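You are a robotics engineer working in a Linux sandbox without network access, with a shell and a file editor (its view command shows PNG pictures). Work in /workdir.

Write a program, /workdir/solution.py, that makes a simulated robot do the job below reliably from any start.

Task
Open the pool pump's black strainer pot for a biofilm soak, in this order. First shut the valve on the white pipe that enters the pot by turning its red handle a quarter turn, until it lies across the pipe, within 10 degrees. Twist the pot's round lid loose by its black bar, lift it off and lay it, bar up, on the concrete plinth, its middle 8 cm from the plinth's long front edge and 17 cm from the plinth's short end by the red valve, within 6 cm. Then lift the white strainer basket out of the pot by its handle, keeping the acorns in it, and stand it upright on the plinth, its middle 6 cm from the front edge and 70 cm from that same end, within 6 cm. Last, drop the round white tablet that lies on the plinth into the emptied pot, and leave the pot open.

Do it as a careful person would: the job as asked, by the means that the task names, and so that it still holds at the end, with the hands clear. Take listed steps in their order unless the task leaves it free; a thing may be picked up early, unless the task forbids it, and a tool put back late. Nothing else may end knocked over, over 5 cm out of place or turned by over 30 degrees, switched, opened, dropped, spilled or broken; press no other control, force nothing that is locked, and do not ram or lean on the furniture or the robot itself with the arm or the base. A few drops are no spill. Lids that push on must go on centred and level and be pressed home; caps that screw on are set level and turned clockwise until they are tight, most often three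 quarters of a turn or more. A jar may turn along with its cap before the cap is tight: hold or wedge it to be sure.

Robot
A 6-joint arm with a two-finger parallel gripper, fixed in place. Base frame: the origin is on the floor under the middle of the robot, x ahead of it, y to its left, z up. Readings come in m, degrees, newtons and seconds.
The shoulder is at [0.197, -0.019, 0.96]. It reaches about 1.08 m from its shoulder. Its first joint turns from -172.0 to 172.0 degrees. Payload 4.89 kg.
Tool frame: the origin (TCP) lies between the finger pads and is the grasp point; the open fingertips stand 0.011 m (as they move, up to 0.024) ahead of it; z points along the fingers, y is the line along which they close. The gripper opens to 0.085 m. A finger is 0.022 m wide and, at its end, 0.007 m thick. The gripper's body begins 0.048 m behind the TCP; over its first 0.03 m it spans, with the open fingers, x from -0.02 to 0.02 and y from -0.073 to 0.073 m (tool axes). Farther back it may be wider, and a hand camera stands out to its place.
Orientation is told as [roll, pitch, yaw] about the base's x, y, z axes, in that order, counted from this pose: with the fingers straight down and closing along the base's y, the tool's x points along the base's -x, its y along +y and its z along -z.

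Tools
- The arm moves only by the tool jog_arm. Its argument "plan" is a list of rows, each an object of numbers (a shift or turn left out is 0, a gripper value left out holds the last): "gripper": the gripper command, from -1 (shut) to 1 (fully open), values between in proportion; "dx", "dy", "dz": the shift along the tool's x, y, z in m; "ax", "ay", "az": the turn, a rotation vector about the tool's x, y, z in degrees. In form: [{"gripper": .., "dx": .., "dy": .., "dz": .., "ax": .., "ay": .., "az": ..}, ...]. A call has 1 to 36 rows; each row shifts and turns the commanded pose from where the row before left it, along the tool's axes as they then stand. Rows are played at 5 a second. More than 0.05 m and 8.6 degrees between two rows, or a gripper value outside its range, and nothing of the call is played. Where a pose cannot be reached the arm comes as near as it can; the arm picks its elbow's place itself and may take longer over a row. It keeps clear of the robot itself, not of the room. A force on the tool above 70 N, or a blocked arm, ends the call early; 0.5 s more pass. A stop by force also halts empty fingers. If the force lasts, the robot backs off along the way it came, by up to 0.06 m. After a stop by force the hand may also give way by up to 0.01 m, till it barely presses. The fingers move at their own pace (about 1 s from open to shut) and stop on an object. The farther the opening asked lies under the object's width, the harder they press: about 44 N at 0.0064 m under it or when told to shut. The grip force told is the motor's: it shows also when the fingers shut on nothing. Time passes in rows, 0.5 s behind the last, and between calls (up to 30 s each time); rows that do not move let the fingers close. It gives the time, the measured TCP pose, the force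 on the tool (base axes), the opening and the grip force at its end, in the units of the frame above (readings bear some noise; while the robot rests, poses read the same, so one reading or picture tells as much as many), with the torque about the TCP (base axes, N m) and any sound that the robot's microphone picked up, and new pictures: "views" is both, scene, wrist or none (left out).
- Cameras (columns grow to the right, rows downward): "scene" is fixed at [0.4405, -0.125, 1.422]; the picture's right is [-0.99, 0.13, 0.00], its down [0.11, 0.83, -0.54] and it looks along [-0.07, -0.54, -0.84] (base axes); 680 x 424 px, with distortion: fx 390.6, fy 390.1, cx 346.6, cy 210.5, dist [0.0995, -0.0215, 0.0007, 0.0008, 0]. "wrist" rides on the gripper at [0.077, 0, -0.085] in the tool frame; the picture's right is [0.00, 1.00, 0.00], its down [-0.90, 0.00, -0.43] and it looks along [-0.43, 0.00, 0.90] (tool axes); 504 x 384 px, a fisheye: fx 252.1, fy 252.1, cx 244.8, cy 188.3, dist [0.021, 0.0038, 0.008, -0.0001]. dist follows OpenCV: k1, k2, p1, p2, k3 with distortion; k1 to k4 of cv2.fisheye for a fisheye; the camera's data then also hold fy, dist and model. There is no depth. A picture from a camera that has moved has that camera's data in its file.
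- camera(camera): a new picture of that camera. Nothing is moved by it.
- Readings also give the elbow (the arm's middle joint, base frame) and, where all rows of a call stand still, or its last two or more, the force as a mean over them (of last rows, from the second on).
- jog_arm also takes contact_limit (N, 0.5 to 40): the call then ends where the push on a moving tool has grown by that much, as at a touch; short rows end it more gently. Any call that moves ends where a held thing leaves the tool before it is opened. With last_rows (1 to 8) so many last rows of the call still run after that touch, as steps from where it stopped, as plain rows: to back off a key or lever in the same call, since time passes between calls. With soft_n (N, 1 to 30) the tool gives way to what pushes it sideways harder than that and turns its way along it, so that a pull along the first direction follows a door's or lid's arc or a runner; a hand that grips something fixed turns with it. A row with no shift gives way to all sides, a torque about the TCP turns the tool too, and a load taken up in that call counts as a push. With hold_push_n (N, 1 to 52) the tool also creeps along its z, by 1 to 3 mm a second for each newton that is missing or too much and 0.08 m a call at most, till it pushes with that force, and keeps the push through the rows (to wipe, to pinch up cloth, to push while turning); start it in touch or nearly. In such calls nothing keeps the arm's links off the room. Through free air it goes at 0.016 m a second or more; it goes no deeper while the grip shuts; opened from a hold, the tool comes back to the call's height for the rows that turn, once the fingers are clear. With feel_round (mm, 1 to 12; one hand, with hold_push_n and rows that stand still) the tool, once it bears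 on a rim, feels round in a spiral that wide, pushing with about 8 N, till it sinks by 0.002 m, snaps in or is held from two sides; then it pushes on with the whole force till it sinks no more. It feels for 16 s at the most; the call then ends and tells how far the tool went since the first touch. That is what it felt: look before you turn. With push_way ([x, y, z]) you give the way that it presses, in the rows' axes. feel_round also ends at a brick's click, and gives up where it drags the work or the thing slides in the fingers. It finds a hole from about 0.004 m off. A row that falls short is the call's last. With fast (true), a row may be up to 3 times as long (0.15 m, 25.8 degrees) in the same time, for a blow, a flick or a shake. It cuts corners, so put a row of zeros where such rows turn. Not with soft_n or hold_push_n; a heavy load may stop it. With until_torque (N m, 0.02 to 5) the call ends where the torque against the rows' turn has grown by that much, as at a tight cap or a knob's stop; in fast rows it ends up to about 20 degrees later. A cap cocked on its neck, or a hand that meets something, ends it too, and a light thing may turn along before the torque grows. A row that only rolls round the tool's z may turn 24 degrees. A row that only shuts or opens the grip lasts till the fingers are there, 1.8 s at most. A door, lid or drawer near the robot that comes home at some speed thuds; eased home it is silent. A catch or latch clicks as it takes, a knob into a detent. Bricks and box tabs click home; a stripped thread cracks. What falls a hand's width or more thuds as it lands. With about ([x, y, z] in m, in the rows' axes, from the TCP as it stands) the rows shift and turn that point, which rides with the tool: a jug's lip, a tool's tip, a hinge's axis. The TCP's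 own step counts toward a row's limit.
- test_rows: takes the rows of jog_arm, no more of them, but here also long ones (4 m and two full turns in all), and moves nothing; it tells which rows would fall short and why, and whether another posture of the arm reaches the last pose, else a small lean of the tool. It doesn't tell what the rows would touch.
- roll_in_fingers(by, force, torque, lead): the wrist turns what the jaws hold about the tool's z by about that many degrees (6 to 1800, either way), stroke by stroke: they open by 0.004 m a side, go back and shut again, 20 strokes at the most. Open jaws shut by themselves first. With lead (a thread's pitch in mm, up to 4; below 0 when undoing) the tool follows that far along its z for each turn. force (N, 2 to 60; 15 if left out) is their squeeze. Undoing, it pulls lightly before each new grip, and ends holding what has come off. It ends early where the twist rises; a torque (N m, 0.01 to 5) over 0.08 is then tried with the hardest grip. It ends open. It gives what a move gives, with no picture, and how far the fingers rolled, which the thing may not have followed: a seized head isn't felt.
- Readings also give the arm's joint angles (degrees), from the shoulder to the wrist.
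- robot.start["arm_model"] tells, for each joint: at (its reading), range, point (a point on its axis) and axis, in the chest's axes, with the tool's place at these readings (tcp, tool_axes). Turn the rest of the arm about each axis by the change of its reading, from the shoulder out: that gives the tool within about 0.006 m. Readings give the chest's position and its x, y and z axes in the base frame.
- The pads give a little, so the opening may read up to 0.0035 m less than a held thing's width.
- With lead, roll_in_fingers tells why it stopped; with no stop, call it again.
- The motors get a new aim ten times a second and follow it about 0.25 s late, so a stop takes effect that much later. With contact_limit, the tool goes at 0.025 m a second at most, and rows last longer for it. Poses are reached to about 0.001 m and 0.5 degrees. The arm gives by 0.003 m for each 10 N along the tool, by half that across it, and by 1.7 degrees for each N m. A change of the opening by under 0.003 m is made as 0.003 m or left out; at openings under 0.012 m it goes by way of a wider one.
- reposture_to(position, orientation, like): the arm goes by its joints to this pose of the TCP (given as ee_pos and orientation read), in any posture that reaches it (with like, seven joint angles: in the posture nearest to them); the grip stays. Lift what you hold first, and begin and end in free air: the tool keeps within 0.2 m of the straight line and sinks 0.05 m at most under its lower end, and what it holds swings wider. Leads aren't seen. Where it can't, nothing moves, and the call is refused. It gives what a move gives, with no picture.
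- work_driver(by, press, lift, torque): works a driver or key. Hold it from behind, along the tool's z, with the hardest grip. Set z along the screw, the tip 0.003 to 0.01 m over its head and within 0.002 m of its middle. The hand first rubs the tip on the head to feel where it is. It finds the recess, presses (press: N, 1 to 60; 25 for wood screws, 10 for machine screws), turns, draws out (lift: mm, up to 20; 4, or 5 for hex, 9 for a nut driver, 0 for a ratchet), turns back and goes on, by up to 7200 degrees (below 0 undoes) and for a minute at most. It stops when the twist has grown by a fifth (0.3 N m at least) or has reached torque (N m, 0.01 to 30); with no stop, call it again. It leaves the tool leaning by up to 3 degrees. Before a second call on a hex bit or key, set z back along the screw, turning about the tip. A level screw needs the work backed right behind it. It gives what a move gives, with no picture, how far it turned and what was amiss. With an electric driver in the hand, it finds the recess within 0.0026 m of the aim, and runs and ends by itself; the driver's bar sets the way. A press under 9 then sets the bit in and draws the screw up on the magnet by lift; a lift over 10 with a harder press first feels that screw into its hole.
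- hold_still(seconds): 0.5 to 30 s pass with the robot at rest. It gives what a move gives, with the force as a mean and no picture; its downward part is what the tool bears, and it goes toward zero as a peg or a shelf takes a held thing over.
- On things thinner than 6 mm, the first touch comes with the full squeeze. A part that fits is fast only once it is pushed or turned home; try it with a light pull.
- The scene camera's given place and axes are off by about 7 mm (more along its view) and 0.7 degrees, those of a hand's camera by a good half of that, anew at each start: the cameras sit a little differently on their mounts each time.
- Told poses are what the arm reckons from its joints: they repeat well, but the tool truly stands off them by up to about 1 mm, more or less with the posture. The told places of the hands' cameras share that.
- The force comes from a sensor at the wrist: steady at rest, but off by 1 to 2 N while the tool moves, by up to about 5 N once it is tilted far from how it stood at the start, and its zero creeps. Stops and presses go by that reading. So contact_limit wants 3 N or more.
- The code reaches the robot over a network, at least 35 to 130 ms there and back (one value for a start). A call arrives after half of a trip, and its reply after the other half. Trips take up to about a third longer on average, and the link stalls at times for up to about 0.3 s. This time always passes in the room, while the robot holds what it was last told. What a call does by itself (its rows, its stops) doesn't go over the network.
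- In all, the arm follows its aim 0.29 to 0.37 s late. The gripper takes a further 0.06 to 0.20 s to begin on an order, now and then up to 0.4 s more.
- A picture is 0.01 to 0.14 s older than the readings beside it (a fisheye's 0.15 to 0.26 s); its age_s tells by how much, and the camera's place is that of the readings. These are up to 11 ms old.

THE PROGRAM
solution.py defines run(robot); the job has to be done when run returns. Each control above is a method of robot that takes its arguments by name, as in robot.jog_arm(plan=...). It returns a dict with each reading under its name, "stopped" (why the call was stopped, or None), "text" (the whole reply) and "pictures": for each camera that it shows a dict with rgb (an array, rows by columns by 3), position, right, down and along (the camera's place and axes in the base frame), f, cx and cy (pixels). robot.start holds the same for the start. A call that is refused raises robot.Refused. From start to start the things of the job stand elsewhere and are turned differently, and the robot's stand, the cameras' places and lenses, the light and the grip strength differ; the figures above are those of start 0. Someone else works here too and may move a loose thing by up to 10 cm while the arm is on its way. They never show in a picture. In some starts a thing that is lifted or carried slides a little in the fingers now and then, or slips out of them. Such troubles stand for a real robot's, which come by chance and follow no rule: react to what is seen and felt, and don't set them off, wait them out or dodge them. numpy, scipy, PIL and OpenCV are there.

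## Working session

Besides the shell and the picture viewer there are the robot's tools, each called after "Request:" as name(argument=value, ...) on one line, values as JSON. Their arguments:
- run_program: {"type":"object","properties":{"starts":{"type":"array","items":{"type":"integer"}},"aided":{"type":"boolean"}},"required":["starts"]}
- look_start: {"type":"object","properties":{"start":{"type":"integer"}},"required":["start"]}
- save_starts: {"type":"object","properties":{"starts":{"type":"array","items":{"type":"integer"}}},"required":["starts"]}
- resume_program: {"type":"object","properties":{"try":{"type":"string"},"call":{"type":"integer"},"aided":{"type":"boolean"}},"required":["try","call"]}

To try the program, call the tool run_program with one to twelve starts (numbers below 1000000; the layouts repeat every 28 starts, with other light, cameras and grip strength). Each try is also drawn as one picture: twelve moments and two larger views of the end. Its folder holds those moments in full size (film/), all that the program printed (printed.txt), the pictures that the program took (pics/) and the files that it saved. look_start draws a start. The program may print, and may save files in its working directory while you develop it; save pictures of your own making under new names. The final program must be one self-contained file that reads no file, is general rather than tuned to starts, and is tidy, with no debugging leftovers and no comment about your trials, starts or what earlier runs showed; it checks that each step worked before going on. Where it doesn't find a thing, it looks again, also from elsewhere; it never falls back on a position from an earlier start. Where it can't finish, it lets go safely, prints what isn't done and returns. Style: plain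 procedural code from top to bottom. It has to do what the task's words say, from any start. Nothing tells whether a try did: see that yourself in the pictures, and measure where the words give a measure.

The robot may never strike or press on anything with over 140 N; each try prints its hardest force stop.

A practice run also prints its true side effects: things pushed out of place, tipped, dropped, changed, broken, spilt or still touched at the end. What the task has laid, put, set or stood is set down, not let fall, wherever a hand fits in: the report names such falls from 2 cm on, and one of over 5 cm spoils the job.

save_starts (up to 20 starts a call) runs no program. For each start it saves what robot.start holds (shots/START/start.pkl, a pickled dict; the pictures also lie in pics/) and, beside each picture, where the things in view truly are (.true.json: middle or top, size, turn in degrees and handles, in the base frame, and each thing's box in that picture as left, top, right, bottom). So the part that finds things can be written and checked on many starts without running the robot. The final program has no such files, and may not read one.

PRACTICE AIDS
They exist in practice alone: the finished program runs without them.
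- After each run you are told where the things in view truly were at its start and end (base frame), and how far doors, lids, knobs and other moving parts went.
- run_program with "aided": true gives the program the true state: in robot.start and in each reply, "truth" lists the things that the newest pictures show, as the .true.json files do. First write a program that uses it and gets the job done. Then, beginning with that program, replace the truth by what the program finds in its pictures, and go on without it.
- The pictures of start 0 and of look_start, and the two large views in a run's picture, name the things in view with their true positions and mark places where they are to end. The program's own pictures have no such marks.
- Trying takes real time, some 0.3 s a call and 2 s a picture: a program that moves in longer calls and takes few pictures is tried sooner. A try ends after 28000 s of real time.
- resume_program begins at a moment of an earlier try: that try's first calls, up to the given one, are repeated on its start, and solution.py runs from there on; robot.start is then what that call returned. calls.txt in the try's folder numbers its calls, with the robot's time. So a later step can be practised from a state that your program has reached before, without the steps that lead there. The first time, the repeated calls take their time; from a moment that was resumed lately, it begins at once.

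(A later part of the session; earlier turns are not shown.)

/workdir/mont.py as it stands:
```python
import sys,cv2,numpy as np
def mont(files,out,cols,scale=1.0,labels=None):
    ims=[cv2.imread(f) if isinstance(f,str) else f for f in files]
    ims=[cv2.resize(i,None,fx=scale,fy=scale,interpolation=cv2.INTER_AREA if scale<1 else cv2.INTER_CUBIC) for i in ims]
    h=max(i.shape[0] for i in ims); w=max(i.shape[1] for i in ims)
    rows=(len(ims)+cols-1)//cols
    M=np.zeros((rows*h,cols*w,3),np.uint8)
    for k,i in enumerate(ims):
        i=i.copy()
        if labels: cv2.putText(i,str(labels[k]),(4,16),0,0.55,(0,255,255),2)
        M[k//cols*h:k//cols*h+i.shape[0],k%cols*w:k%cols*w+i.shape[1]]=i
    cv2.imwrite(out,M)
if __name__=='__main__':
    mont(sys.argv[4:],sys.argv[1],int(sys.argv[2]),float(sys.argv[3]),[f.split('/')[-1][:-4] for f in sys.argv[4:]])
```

View /workdir/v/a.png

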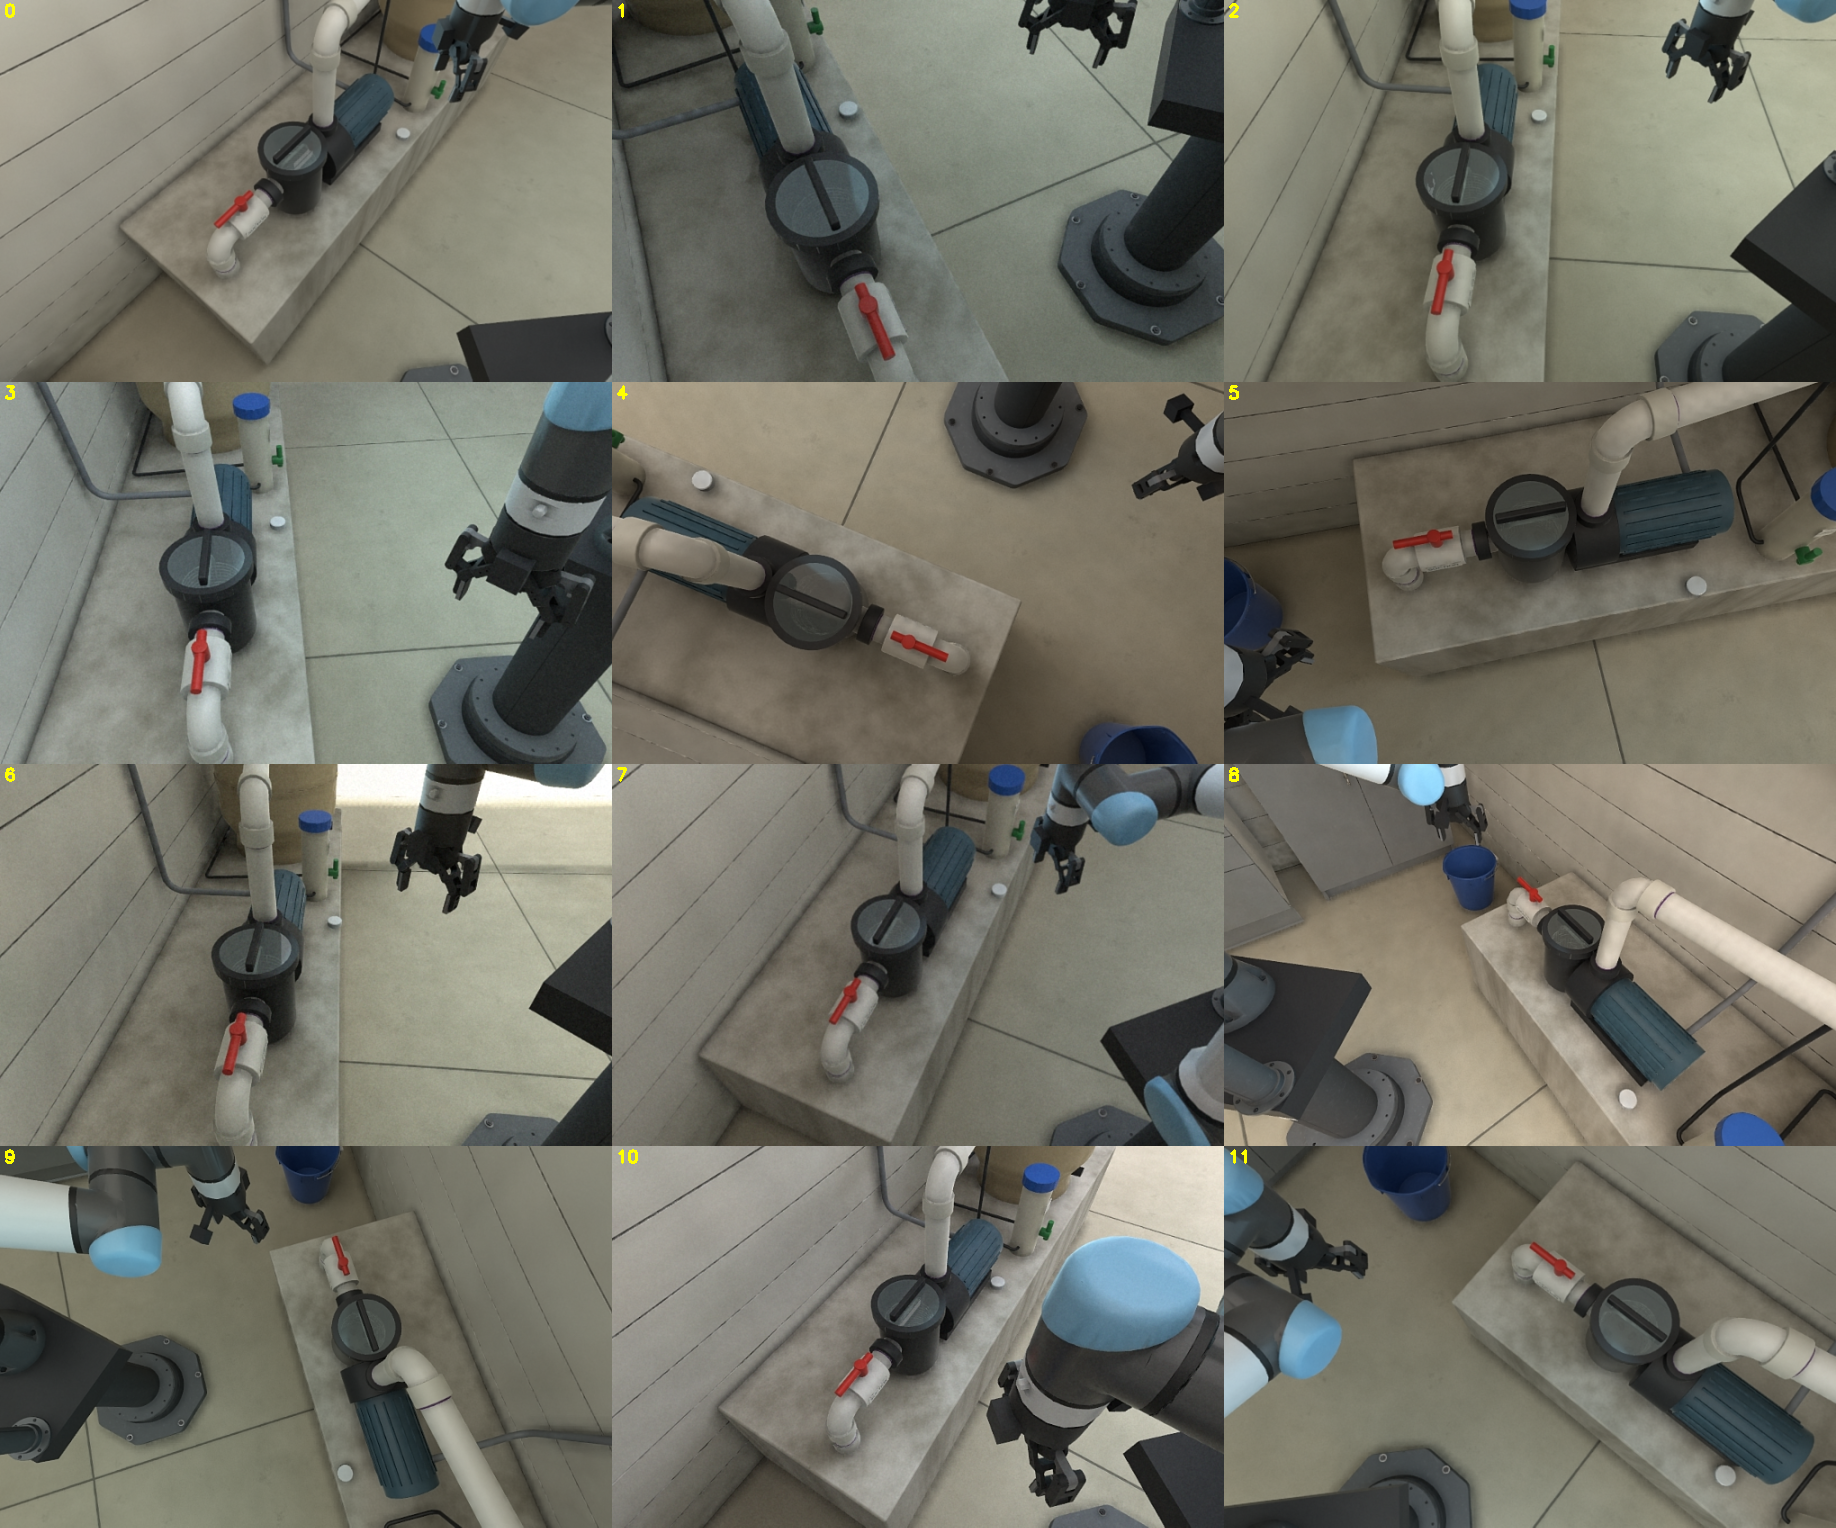

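View /workdir/v/b.png

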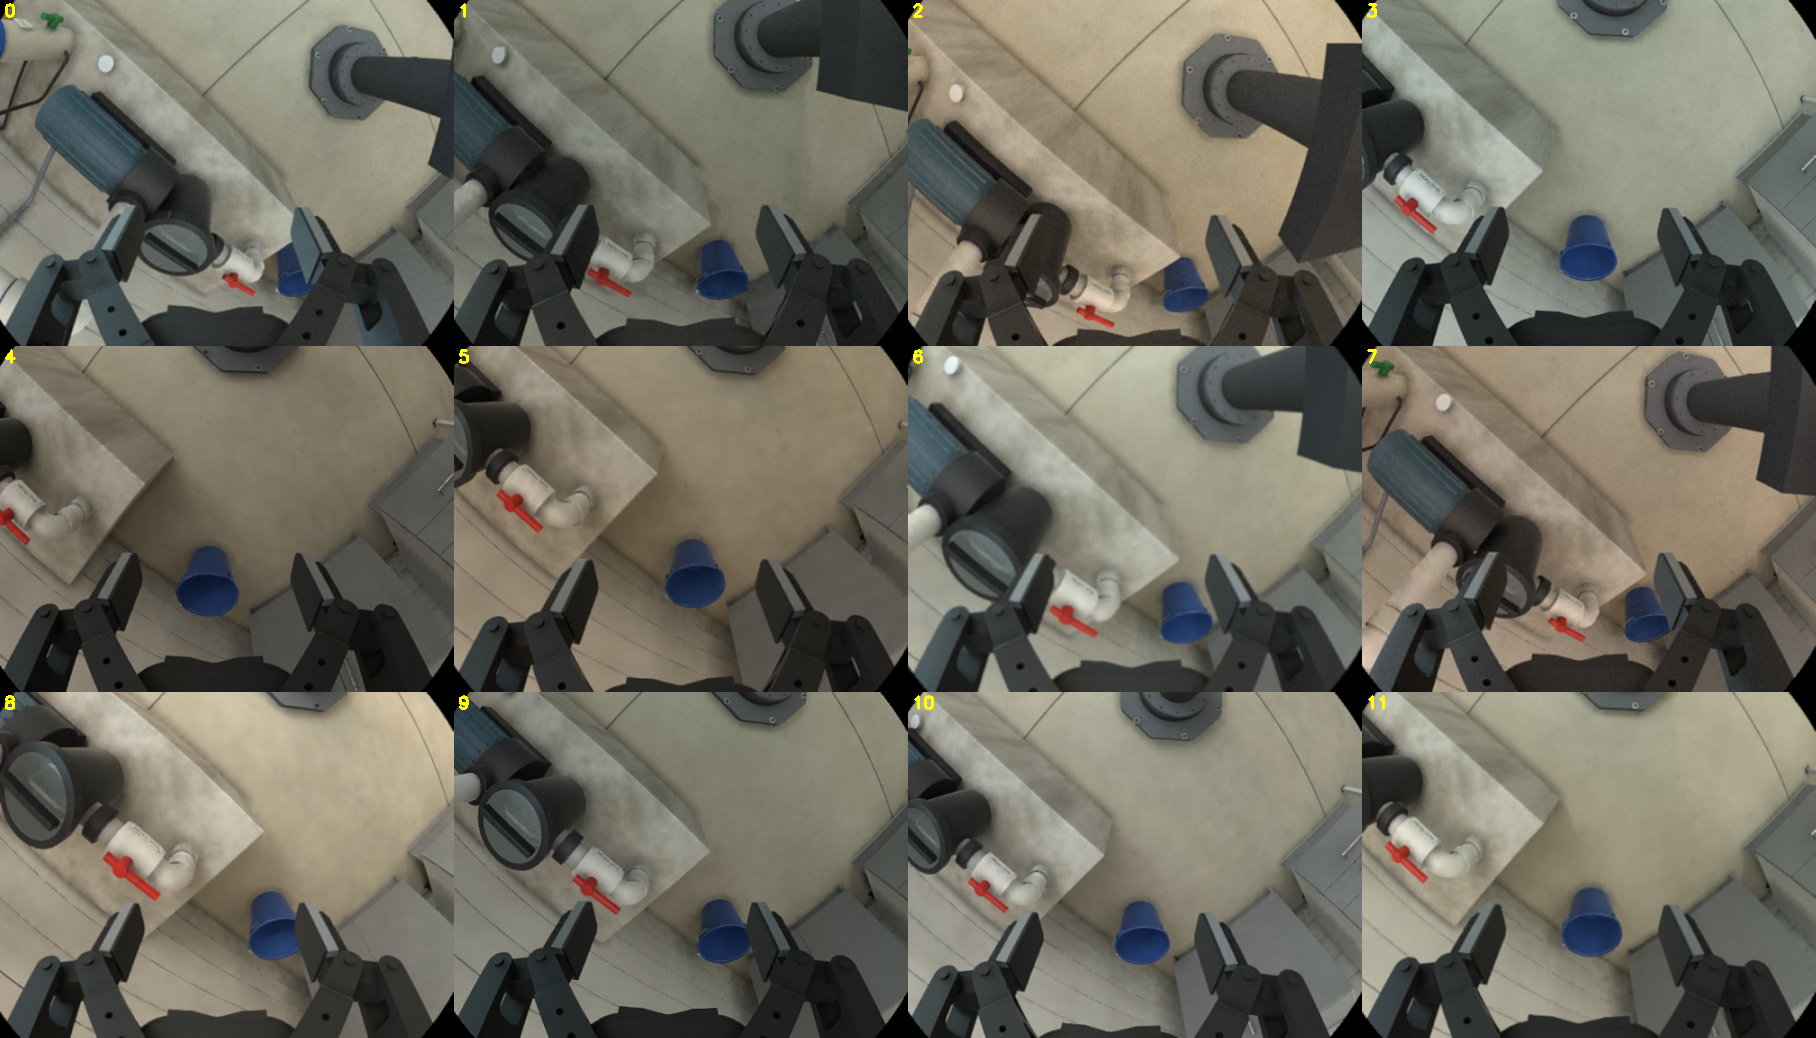

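```bash
cd /workdir; cat > base.py <<'E'
import numpy as np, cv2, pickle, json
from scipy.spatial.transform import Rotation as Rot

DOWN = np.diag([-1.0, 1.0, -1.0])
def pose_of(r):
    return np.array(r['ee_pos'], float), Rot.from_euler('xyz', r['orientation'], degrees=True).as_matrix() @ DOWN
def axes_down(cam_dir_deg):
    a = np.radians(cam_dir_deg); x = np.array([np.cos(a), np.sin(a), 0]); z = np.array([0, 0, -1.0])
    return np.column_stack([x, np.cross(z, x), z])
def rows_between(p0, R0, p1, R1, step=0.04, turn=7.0, grip=None):
    rv = Rot.from_matrix(R0.T @ R1).as_rotvec()
    n = max(1, int(np.ceil(max(np.linalg.norm(p1 - p0) / step, np.degrees(np.linalg.norm(rv)) / turn))))
    rows = []
    for k in range(n):
        Rk = R0 @ Rot.from_rotvec(rv * k / n).as_matrix()
        d = Rk.T @ (p1 - p0) / n; a = np.degrees(rv) / n
        row = dict(zip(('dx', 'dy', 'dz', 'ax', 'ay', 'az'), map(float, [*d, *a])))
        if grip is not None: row['gripper'] = grip
        rows.append(row)
    return rows
class S: r = None
def go(robot, p, R=None, step=0.04, turn=7.0, grip=None, **kw):
    p0, R0 = pose_of(S.r)
    rows = rows_between(p0, R0, np.array(p, float), R0 if R is None else R, step, turn, grip)
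    for i in range(0, len(rows), 36):
        S.r = robot.jog_arm(plan=rows[i:i + 36], **kw)
        if S.r['stopped']: print('STOP', S.r['stopped']); break
    return S.r
def grip(robot, g, **kw):
    S.r = robot.jog_arm(plan=[{'gripper': g}], **kw); return S.r
def show(tag):
    r = S.r
    print(tag, 't', r['time_s'], r['ee_pos'], r['orientation'], 'F', r['force'], 'T', r['ft_torque'], 'gap', r['finger_gap'], r['grasp_force'], 'J', r['joint angles'], r['stopped'])
def truth(r, name):
    t = r.get('truth')
    if isinstance(t, dict): t = [x for v in t.values() for x in (v['things'] if isinstance(v, dict) else v)] if 'things' not in t else t['things']
    for x in t or []:
        if x['name'] == name and 'centre' in x: return x
E
cat > e1.py <<'E'
def run(robot):
    S.r = robot.start
    print(robot.start['truth'])
    pot = np.array(truth(S.r, 'strainer lid')['centre']); pot[2] = 0
    U = np.array([1, 1, 0]) / 2 ** .5; V = np.array([-1, 1, 0]) / 2 ** .5; Z = np.array([0, 0, 1.0])
    W = lambda u, v, z: pot + u * U + v * V + z * Z
    shots = []
    def snap(tag):
        S.r = robot.jog_arm(plan=[{}, {}], views='wrist'); show(tag)
        shots.append((tag, S.r['pictures']['wrist']))
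    go(robot, W(0.1, 0.25, 0.95), axes_down(135)); snap('a'); print(S.r['text']); print(S.r.keys())
    go(robot, W(0.26, 0.1, 0.9)); snap('b')
    go(robot, W(0.26, 0.0, 0.8), axes_down(135)); snap('c')
    go(robot, W(0.26, 0.0, 0.75), axes_down(225)); snap('d')
    go(robot, W(0.05, 0.05, 0.85), axes_down(135)); snap('e')
    go(robot, W(0.0, 0.0, 0.80), axes_down(45)); snap('f')
    go(robot, W(0.0, 0.25, 0.85), axes_down(135)); snap('g')
    go(robot, W(-0.25, 0.22, 0.80), axes_down(135)); snap('h')
    go(robot, W(-0.40, 0.25, 0.72), axes_down(135)); snap('i')
    Rt = Rot.from_rotvec(-U * np.radians(45)).as_matrix() @ axes_down(135)
    print(Rt)
    go(robot, W(-0.40, 0.35, 0.62), Rt); snap('j')
    go(robot, W(-0.15, 0.35, 0.62), Rt); snap('k')
    go(robot, W(0.1, 0.33, 0.62), Rt); snap('l')
    go(robot, W(0.3, 0.3, 0.62), Rt); snap('m')
    go(robot, W(0.3, 0.2, 0.85), axes_down(135)); snap('n')
    r = robot.camera(camera='scene'); print(r.keys()); print(r['text'])
    pickle.dump(shots, open('shots.pkl', 'wb'))
E
cat base.py e1.py > solution.py
```

```text
(no output)
```

Request:
run_program(starts=[0], aided=true)

```text
start 0: the program ran to its end; ended at 48 s after 29 calls; force stops 0; side effects: none; picture: runs/003_start0/film.png
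truly, at the start (base frame, m): suction valve middle [0.575, -0.585, 0.648], turned to 0.0 degrees (shut -90.0, open 0.0); strainer lid middle [0.417, -0.743, 0.673], turned 45.0 degrees; pump plinth middle [0.11, -1.171, 0.21], turned 45.0 degrees; strainer basket middle [0.417, -0.743, 0.549], turned 45.0 degrees; pump plinth top [0.095, -0.873, 0.42], turned 45.0 degrees; pool tablet middle [-0.004, -0.955, 0.43], turned -59.0 degrees
truly, at the end (base frame, m): suction valve middle [0.575, -0.585, 0.648], turned to 0.0 degrees (shut -90.0, open 0.0); strainer lid middle [0.417, -0.743, 0.673], turned 45.0 degrees; pump plinth middle [0.11, -1.171, 0.21], turned 45.0 degrees; strainer basket middle [0.417, -0.743, 0.549], turned 45.0 degrees; pump plinth top [0.095, -0.873, 0.42], turned 45.0 degrees; pool tablet middle [-0.004, -0.955, 0.43], turned -59.0 degrees
truly, parts that move: suction valve turns from -90 (shut) to 0 (open) degrees: 0 at the start, 0 to 0 on the way, 0 at the end; feed valve turns from 0 (shut) to 90 (open) degrees: 0 at the start, 0 to 0 on the way, 0 at the end
'finger_gap', 'grasp_force', 'joint angles', 'elbow', "joints allow a turn about the tool's z of", 'chest position', 'chest axes', 'truth', 'pictures'])
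b t 6.3 [0.5303, -0.4895, 0.8997] [-0.1, 0.0, -44.7] F [-0.7, -0.3, -1.0] T [0.03, -0.08, -0.01] gap 0.0852 0.2 J [-57.5, 30.9, 0.0, 86.8, 117.8, 90.1, -12.8] None
c t 8.9 [0.6001, -0.5594, 0.8002] [-0.1, 0.0, -45.2] F [0.2, -0.2, 0.1] T [0.02, 0.05, 0.01] gap 0.0852 0.1 J [-55.9, 49.7, 0.0, 69.6, 119.4, 90.1, -10.7] None
d t 13.2 [0.6015, -0.5592, 0.7494] [0.3, -0.3, 44.8] F [-0.1, -0.1, 0.1] T [-0.01, -0.01, 0.0] gap 0.0852 0.0 J [-55.9, 53.8, 0.0, 70.2, 123.6, 89.8, -100.7] None
e t 17.6 [0.4172, -0.6724, 0.8507] [0.1, -0.3, -44.7] F [-0.4, -0.1, -1.5] T [0.02, -0.04, -0.01] gap 0.0852 0.2 J [-72.3, 44.2, 0.0, 72.0, 116.4, 89.8, -27.5] None
f t 22.0 [0.4166, -0.7431, 0.8005] [-0.2, -0.1, -135.1] F [-0.1, 0.3, -0.9] T [-0.05, 0.02, 0.0] gap 0.0852 0.0 J [-73.6, 56.2, 0.0, 56.8, 112.9, 90.2, 61.5] None
g t 26.4 [0.24, -0.5655, 0.8481] [-0.3, -0.2, -45.3] F [0.6, -0.2, -1.1] T [0.01, 0.1, -0.01] gap 0.0852 0.1 J [-85.3, 25.0, 0.0, 105.7, 131.2, 90.1, -40.0] None
h t 29.5 [0.0856, -0.7645, 0.7996] [-0.1, 0.0, -44.9] F [-0.2, -0.1, -1.3] T [0.0, -0.01, 0.0] gap 0.0852 0.1 J [-98.2, 48.2, 0.0, 72.7, 121.0, 90.1, -53.3] None
i t 32.5 [-0.0419, -0.8491, 0.7194] [0.3, 0.1, -44.8] F [-0.1, -0.1, -1.1] T [0.01, 0.0, -0.01] gap 0.0852 0.1 J [-105.9, 66.8, 0.0, 48.1, 114.6, 90.0, -61.0] None
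[[-5.00000000e-01  7.07106781e-01  5.00000000e-01]
 [ 5.00000000e-01  7.07106781e-01 -5.00000000e-01]
 [-7.07106781e-01  5.55111512e-17 -7.07106781e-01]]
j t 35.7 [-0.1134, -0.779, 0.6193] [0.1, -45.1, -45.1] F [1.6, 0.9, -1.1] T [-0.14, 0.1, -0.22] gap 0.0852 0.1 J [-124.9, 70.2, 0.0, 77.4, 157.6, 45.7, -75.8] None
k t 38.9 [0.0638, -0.6019, 0.6202] [0.1, -45.1, -45.1] F [1.4, 0.3, -1.3] T [-0.09, 0.06, -0.16] gap 0.0852 0.1 J [-119.5, 62.4, 0.0, 117.2, 194.5, 46.9, -68.5] None
l t 41.3 [0.1385, -0.5374, 0.6198] [0.1, -45.2, -45.1] F [1.8, 1.0, -1.3] T [-0.16, 0.09, -0.24] gap 0.0852 0.0 J [-114.6, 64.8, 0.0, 127.3, 211.4, 48.3, -62.2] None
m t 43.2 [0.1385, -0.5375, 0.6198] [0.1, -45.2, -45.1] F [1.9, 1.0, -1.4] T [-0.16, 0.1, -0.25] gap 0.0852 0.1 J [-114.6, 64.8, 0.0, 127.3, 211.4, 48.3, -62.2] None
n t 48.3 [0.4883, -0.3907, 0.8479] [-0.3, 0.0, -45.2] F [0.2, -0.2, -0.8] T [0.0, 0.03, 0.01] gap 0.0852 0.0 J [-55.6, 23.6, 0.0, 107.8, 131.4, 90.3, -10.4] None
dict_keys(['stopped', 'text', 'taken', 'truth', 'pictures'])
taken
```

```bash
cd /workdir; ls -R runs/003_start0 | head -70; head -c 4500 runs/003_start0/printed.txt; cat runs/003_start0/calls.txt | cut -c1-200; python3 mont.py v/a.png 3 1.25 runs/003_start0/pics/*wrist.png
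```

```text
runs/003_start0:
calls.txt
film
film.png
pics
printed.txt
shots.pkl
solution.py

runs/003_start0/film:
00_0s.png
01_5s.png
02_12s.png
03_18s.png
04_25s.png
05_31s.png
06_31s.png
07_38s.png
08_43s.png
09_48s.png
10_48s.png
11_48s.png

runs/003_start0/pics:
000_scene.json
000_scene.png
000_wrist.json
000_wrist.png
002_wrist.json
002_wrist.png
005_wrist.json
005_wrist.png
007_wrist.json
007_wrist.png
010_wrist.json
010_wrist.png
012_wrist.json
012_wrist.png
015_wrist.json
015_wrist.png
018_wrist.json
018_wrist.png
020_wrist.json
020_wrist.png
023_wrist.json
023_wrist.png
025_wrist.json
025_wrist.png
028_wrist.json
028_wrist.png
030_wrist.json
030_wrist.png
032_wrist.json
032_wrist.png
035_wrist.json
035_wrist.png
037_scene.json
037_scene.png
[{'name': 'suction valve', 'centre': [0.575, -0.585, 0.648], 'handles': [[0.606, -0.553, 0.651]], 'moves': 'turns', 'axis': [0.0, 0.0, 1.0], 'pivot': [0.566, -0.594, 0.624], 'now': 0.0, 'shut_open': [-90.0, 0.0]}, {'name': 'strainer lid', 'centre': [0.417, -0.743, 0.673], 'size': [0.19, 0.19, 0.052], 'yaw': 45.0, 'tilt': 0, 'foot_top_z': [0.647, 0.699], 'handles': [[0.417, -0.743, 0.687]]}, {'name': 'pump plinth', 'centre': [0.11, -1.171, 0.21], 'size': [1.9, 0.573, 0.42], 'yaw': 45.0, 'tilt': 0, 'foot_top_z': [0.0, 0.42]}, {'name': 'strainer basket', 'centre': [0.417, -0.743, 0.549], 'size': [0.146, 0.138, 0.198], 'yaw': 45.0, 'tilt': 0, 'foot_top_z': [0.45, 0.648], 'handles': [[0.417, -0.743, 0.642]]}, {'name': 'pump plinth', 'top': [0.095, -0.873, 0.42], 'size': [0.24, 0.09], 'yaw': 45.0}, {'name': 'pool tablet', 'centre': [-0.004, -0.955, 0.43], 'size': [0.05, 0.049, 0.02], 'yaw': -59.0, 'tilt': 0, 'foot_top_z': [0.42, 0.44]}]
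a t 3.3 [0.3108, -0.4951, 0.9503] [-0.2, 0.0, -44.7] F [0.1, -0.3, -0.8] T [0.02, 0.02, -0.01] gap 0.0852 0.1 J [-77.1, 12.4, 0.0, 105.4, 117.9, 90.1, -32.3] None
time_s: 3.3
ee_pos: [0.3108, -0.4951, 0.9503]
orientation: [-0.2, 0.0, -44.7]
force: [0.1, -0.3, -0.8]
mean force: [0.08, -0.09, -0.73]
ft_torque: [0.02, 0.02, -0.01]
finger_gap: 0.0852
grasp_force: 0.1
joint angles: [-77.1, 12.4, 0.0, 105.4, 117.9, 90.1, -32.3]
elbow: [0.0871, -0.088, 1.3749]
joints allow a turn about the tool's z of: [200.0, -140.0]
chest position: [0.0001, 0.0, 0.9599]
chest axes: [[1.0, 0.0, 0.0], [0.0, 1.0, 0.0], [0.0, 0.0, 1.0]]
dict_keys(['stopped', 'text', 'time_s', 'ee_pos', 'orientation', 'force', 'mean force', 'ft_torque', 'finger_gap', 'grasp_force', 'joint angles', 'elbow', "joints allow a turn about the tool's z of", 'chest position', 'chest axes', 'truth', 'pictures'])
b t 6.3 [0.5303, -0.4895, 0.8997] [-0.1, 0.0, -44.7] F [-0.7, -0.3, -1.0] T [0.03, -0.08, -0.01] gap 0.0852 0.2 J [-57.5, 30.9, 0.0, 86.8, 117.8, 90.1, -12.8] None
c t 8.9 [0.6001, -0.5594, 0.8002] [-0.1, 0.0, -45.2] F [0.2, -0.2, 0.1] T [0.02, 0.05, 0.01] gap 0.0852 0.1 J [-55.9, 49.7, 0.0, 69.6, 119.4, 90.1, -10.7] None
d t 13.2 [0.6015, -0.5592, 0.7494] [0.3, -0.3, 44.8] F [-0.1, -0.1, 0.1] T [-0.01, -0.01, 0.0] gap 0.0852 0.0 J [-55.9, 53.8, 0.0, 70.2, 123.6, 89.8, -100.7] None
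e t 17.6 [0.4172, -0.6724, 0.8507] [0.1, -0.3, -44.7] F [-0.4, -0.1, -1.5] T [0.02, -0.04, -0.01] gap 0.0852 0.2 J [-72.3, 44.2, 0.0, 72.0, 116.4, 89.8, -27.5] None
f t 22.0 [0.4166, -0.7431, 0.8005] [-0.2, -0.1, -135.1] F [-0.1, 0.3, -0.9] T [-0.05, 0.02, 0.0] gap 0.0852 0.0 J [-73.6, 56.2, 0.0, 56.8, 112.9, 90.2, 61.5] None
g t 26.4 [0.24, -0.5655, 0.8481] [-0.3, -0.2, -45.3] F [0.6, -0.2, -1.1] T [0.01, 0.1, -0.01] gap 0.0852 0.1 J [-85.3, 25.0, 0.0, 105.7, 131.2, 90.1, -40.0] None
h t 29.5 [0.0856, -0.7645, 0.7996] [-0.1, 0.0, -44.9] F [-0.2, -0.1, -1.3] T [0.0, -0.01, 0.0] gap 0.0852 0.1 J [-98.2, 48.2, 0.0, 72.7, 121.0, 90.1, -53.3] None
i t 32.5 [-0.0419, -0.8491, 0.7194] [0.3, 0.1, -44.8] F [-0.1, -0.1, -1.1] T [0.01, 0.0, -0.01] gap 0.0852 0.1 J [-105.9, 66.8, 0.0, 48.1, 114.6, 90.0, -61.0] None
[[-5.00000000e-01  7.07106781e-01  5.00000000e-01]
 [ 5.00000000e-01  7.07106781e-01 -5.00000000e-01]
 [-7.07106781e-01  5.55111512e-17 -7.07106781e-01]]
j t 35.7 [-0.1134, -0.779, 0.6193] [0.1, -45.1, -45.1] F [1.6, 0.9, -1.1] T [-0.14, 0.1, -0.22] gap 0.0852 0.1 J [-124.9, 70.2, 0.0, 77.4, 157.6, 45.7, -75.8] None
k t 38.9 [0.0638, -0.6019, 0.6202] [0.1, -45.1, -45.1] F [1.4, 0.3, -1.3] T [-0.09, 0.06, -0.16] gap 0.0852 0.1 J [-119.5, 62.4, 0.0, 117.2, 194.5, 46.9, -68.5] None
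l t 41.3 [0.1385, -0.5374, 0.6198] [0.1, -45.2, -45.1] F [1.8, 1.0, -1.3] T [-0.16, 0.09, -0.24] gap 0.0852 0.0 J [-114.6, 64.8, 0.0, 127.3, 211.4, 48.3, -62.2] None
m t 43.2 [0.1385, -0.5375, 0.6198] [0.1, -45.2, -45.1] F [1.9, 1.0, -1.4] T [-0.16, 0.1, -0.25] gap 0.0852 0.1 J [-114.6, 64.8, 0.0, 127.3, 211.4, 48.3, -62.2] None
n t 48.3 [0.4883, -0.3907, 0.8479] [-0.3, 0.0, -45.2] F [0.2, -0.2, -0.8] T [0.0, 0.03, 0.01] gap 0.0852 0.0 J [-55.6, 23.6, 0.0, 107.8, 131.4, 90.3, -10.4] None
dict_keys(['stopped', 'text', 'taken', 'truth', 'pictures'])
taken
1 2.2 s jog_arm
2 3.3 s jog_arm
3 5.2 s jog_arm
4 6.3 s jog_arm
5 7.8 s jog_arm
6 8.9 s jog_arm
7 12.2 s jog_arm
8 13.2 s jog_arm
9 16.5 s jog_arm
10 17.6 s jog_arm
11 20.9 s jog_arm
12 22.0 s jog_arm
13 25.3 s jog_arm
14 26.4 s jog_arm
15 28.4 s jog_arm
16 29.5 s jog_arm
17 31.5 s jog_arm
18 32.5 s jog_arm
19 34.6 s jog_arm
20 35.7 s jog_arm
21 37.8 s jog_arm
22 38.9 s jog_arm
23 40.2 s jog_arm
24 41.3 s jog_arm
25 42.2 s jog_arm
26 43.2 s jog_arm
27 47.2 s jog_arm
28 48.3 s jog_arm
29 48.4 s camera
```

View /workdir/v/a.png

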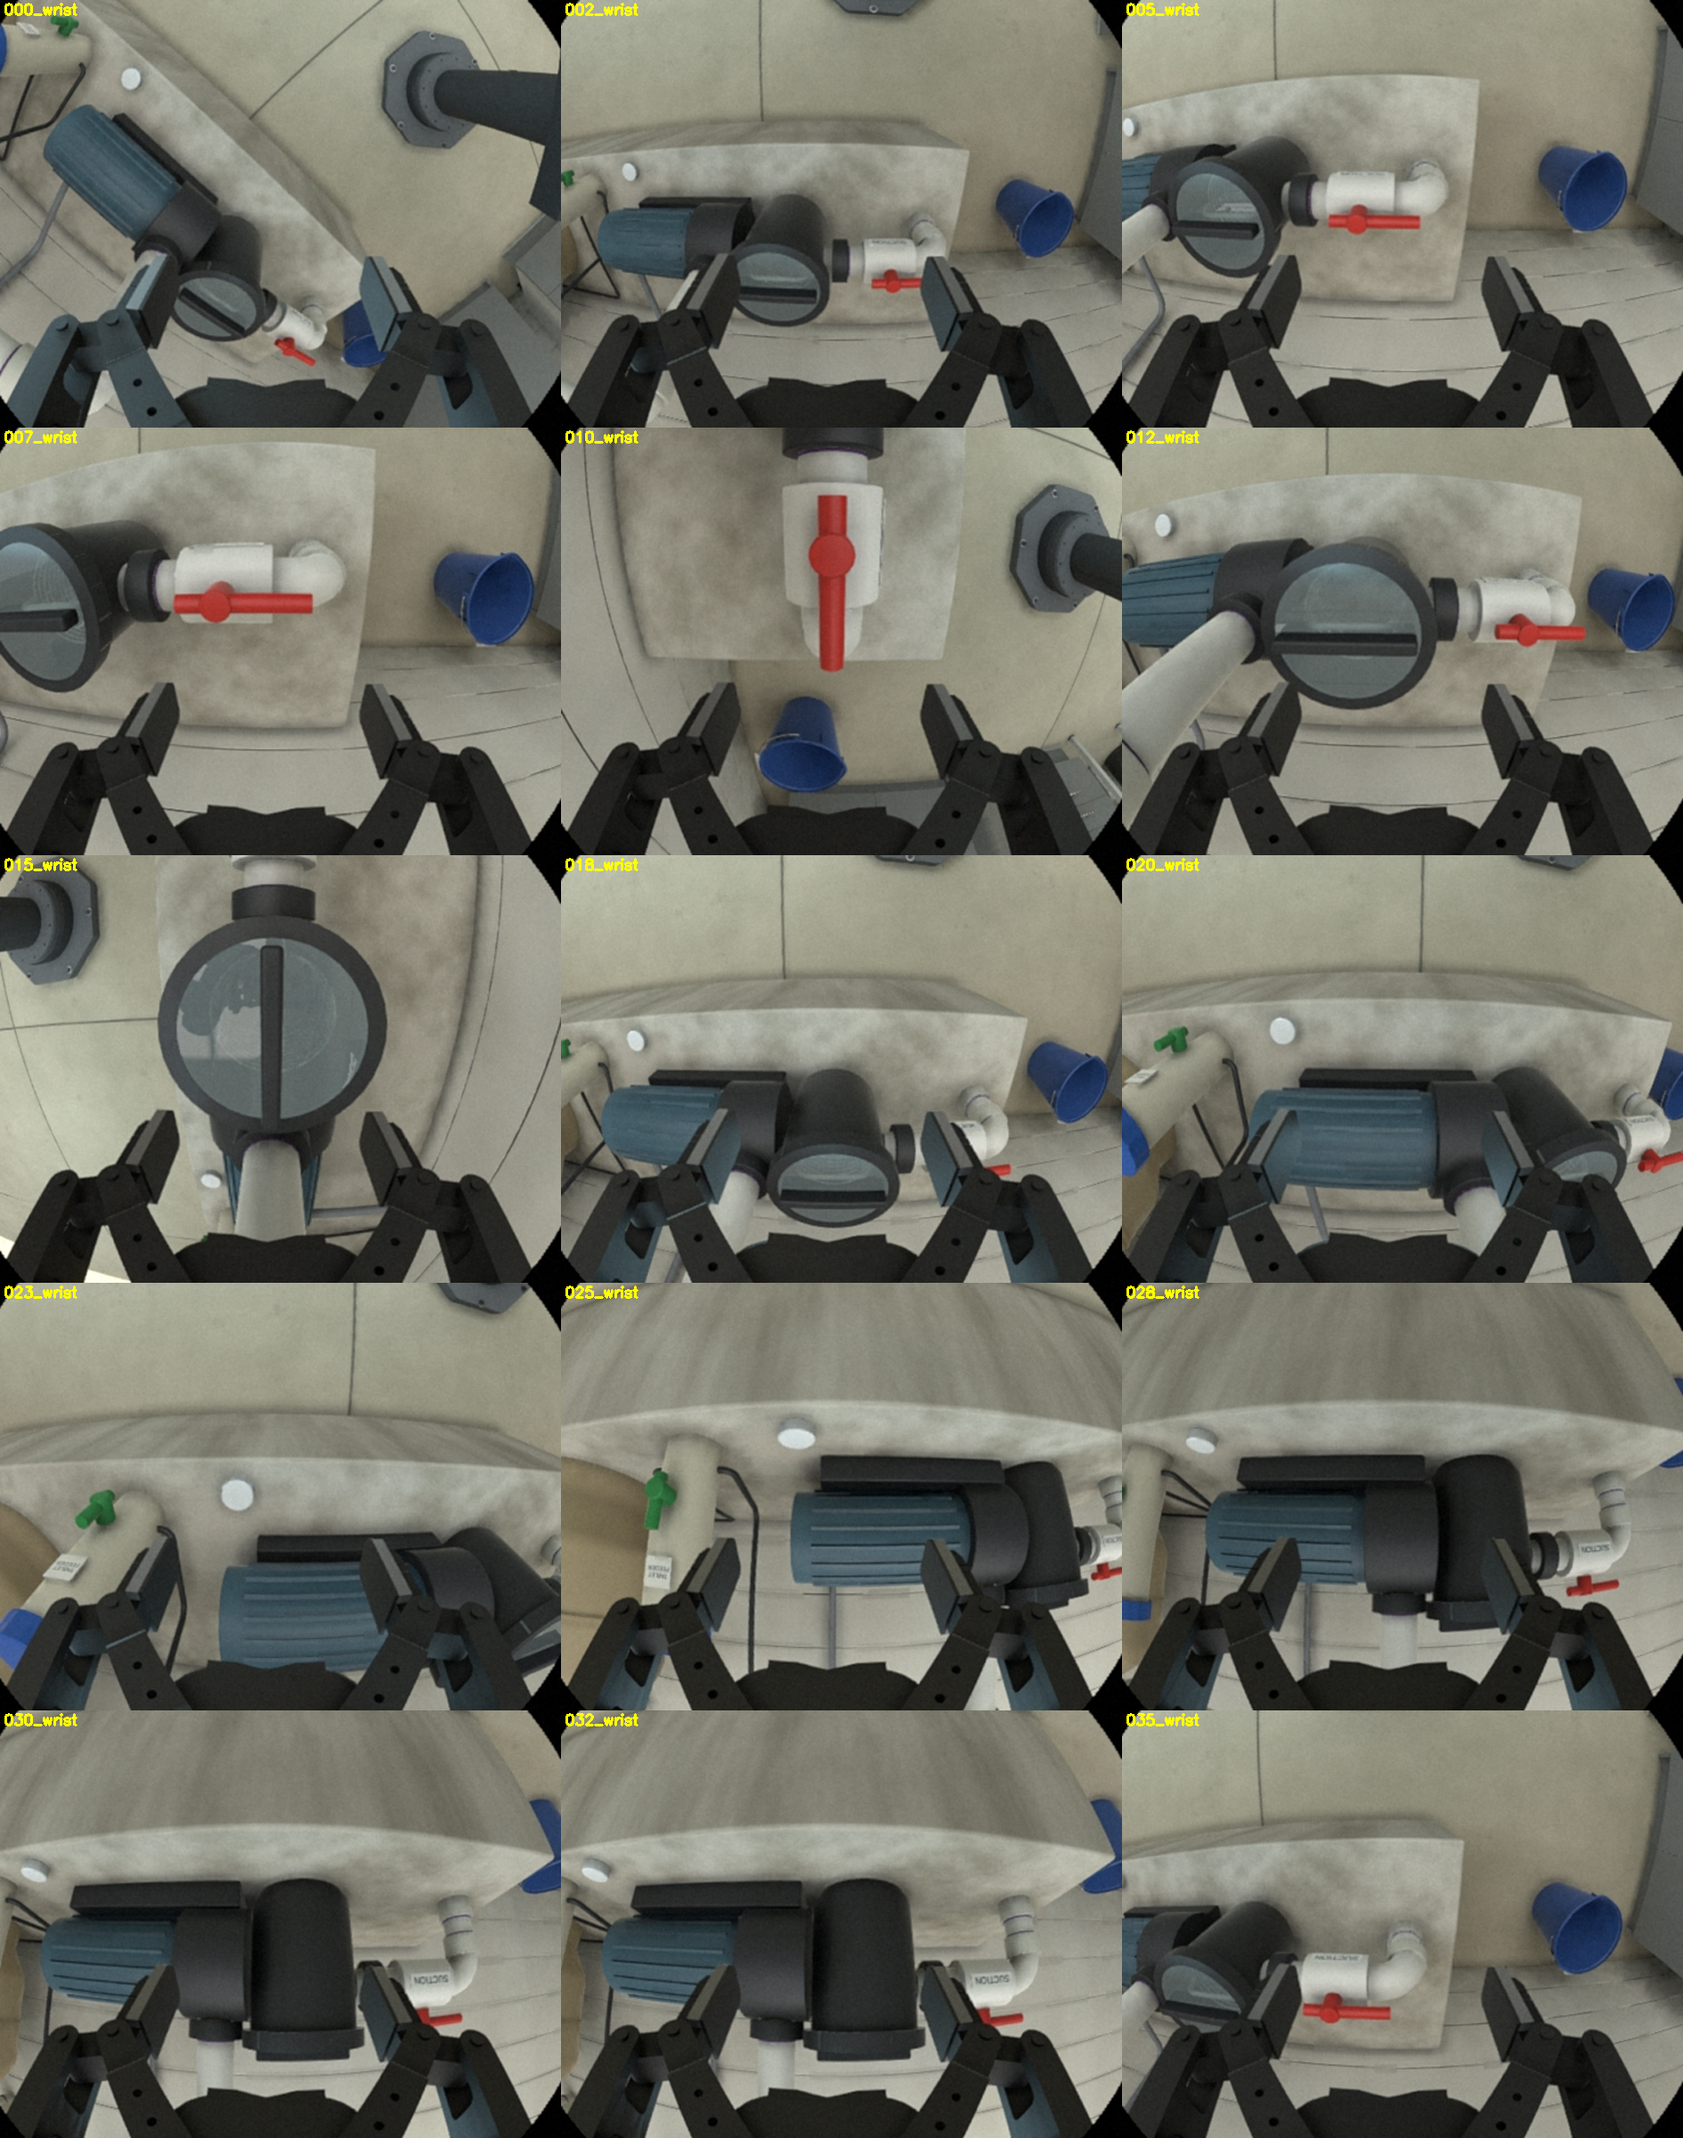

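```bash
cd /workdir; cat > cam.py <<'E'
import numpy as np, cv2, json
def load(png):
    d = json.load(open(png[:-4] + '.json')); d['rgb'] = cv2.imread(png)[:, :, ::-1].copy(); return d
def project(pic, P):
    q = (np.asarray(P, float) - np.array(pic['position'])) @ np.array([pic['right'], pic['down'], pic['along']]).T
    x, y, z = q[..., 0], q[..., 1], q[..., 2]; k = pic['dist']
    if pic['model'] == 'fisheye':
        r = np.hypot(x, y) + 1e-12; t = np.arctan2(r, z)
        s = t * (1 + k[0]*t**2 + k[1]*t**4 + k[2]*t**6 + k[3]*t**8) / r
        a, b = x * s, y * s
    else:
        x, y = x / z, y / z; r2 = x*x + y*y; s = 1 + k[0]*r2 + k[1]*r2**2 + k[4]*r2**3
        a = x*s + 2*k[2]*x*y + k[3]*(r2 + 2*x*x); b = y*s + k[2]*(r2 + 2*y*y) + 2*k[3]*x*y
    return np.stack([pic['cx'] + pic['f'] * a, pic['cy'] + pic['fy'] * b], -1)
U = np.array([1, 1, 0]) / 2 ** .5; V = np.array([-1, 1, 0]) / 2 ** .5; Z = np.array([0, 0, 1.0])
def ortho(pic, O, A, B, ar, br, res=0.001, grid=0.05):
    a = np.arange(ar[0], ar[1], res); b = np.arange(br[1], br[0], -res)
    P = O + a[None, :, None] * A + b[:, None, None] * B
    uv = project(pic, P).astype(np.float32)
    im = cv2.remap(pic['rgb'], uv[..., 0], uv[..., 1], cv2.INTER_CUBIC)[:, :, ::-1].copy()
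    im = (255 * (im / 255.) ** 0.7).astype(np.uint8)
    if grid:
        ov = im.copy()
        for g in np.arange(np.ceil(ar[0]/grid), ar[1]/grid) * grid:
            x = int(round((g - ar[0]) / res)); cv2.line(ov, (x, 0), (x, im.shape[0]), (0, 255, 0), 1); cv2.putText(im, f'{g:.2f}', (x + 2, im.shape[0] - 4), 0, 0.35, (0, 255, 255), 1); cv2.putText(ov, f'{g:.2f}', (x + 2, im.shape[0] - 4), 0, 0.35, (0, 255, 255), 1)
        for g in np.arange(np.ceil(br[0]/grid), br[1]/grid) * grid:
            y = int(round((br[1] - g) / res)); cv2.line(ov, (0, y), (im.shape[1], y), (0, 255, 0), 1); cv2.putText(im, f'{g:.2f}', (2, y - 2), 0, 0.35, (0, 255, 255), 1); cv2.putText(ov, f'{g:.2f}', (2, y - 2), 0, 0.35, (0, 255, 255), 1)
        im = cv2.addWeighted(im, 0.7, ov, 0.3, 0)
    return im
E
python3 -c "
from cam import *; from mont import *
L=lambda n: load(f'runs/003_start0/pics/{n:03d}_wrist.png')
pot=np.array([0.417,-0.743,0])
a=ortho(L(10),pot+0.651*Z,U,V,(0.05,0.45),(-0.15,0.15),0.0005,0.02)
b=ortho(L(15),pot+0.673*Z,U,V,(-0.2,0.2),(-0.15,0.15),0.0005,0.02)
c=ortho(L(5),pot+0.42*Z,U,V,(-0.3,0.5),(-0.3,0.3),0.001)
d=ortho(L(23),pot+0.42*Z,U,V,(-0.8,0.0),(-0.3,0.3),0.001)
mont([a,b,c,d],'v/a.png',2)
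a=ortho(L(25),pot,U,Z,(-0.8,0.0),(0.35,0.95),0.001)
b=ortho(L(30),pot,U,Z,(-0.35,0.45),(0.35,0.95),0.001)
c=ortho(L(28),pot,U,Z,(-0.55,0.25),(0.35,0.95),0.001)
s=load('shots/5/pics/000_scene.png')
d=ortho(s,pot,U,Z,(-0.6,0.2),(0.55,1.15),0.001)
mont([a,b,c,d],'v/b.png',2)
"
```

```text
(no output)
```

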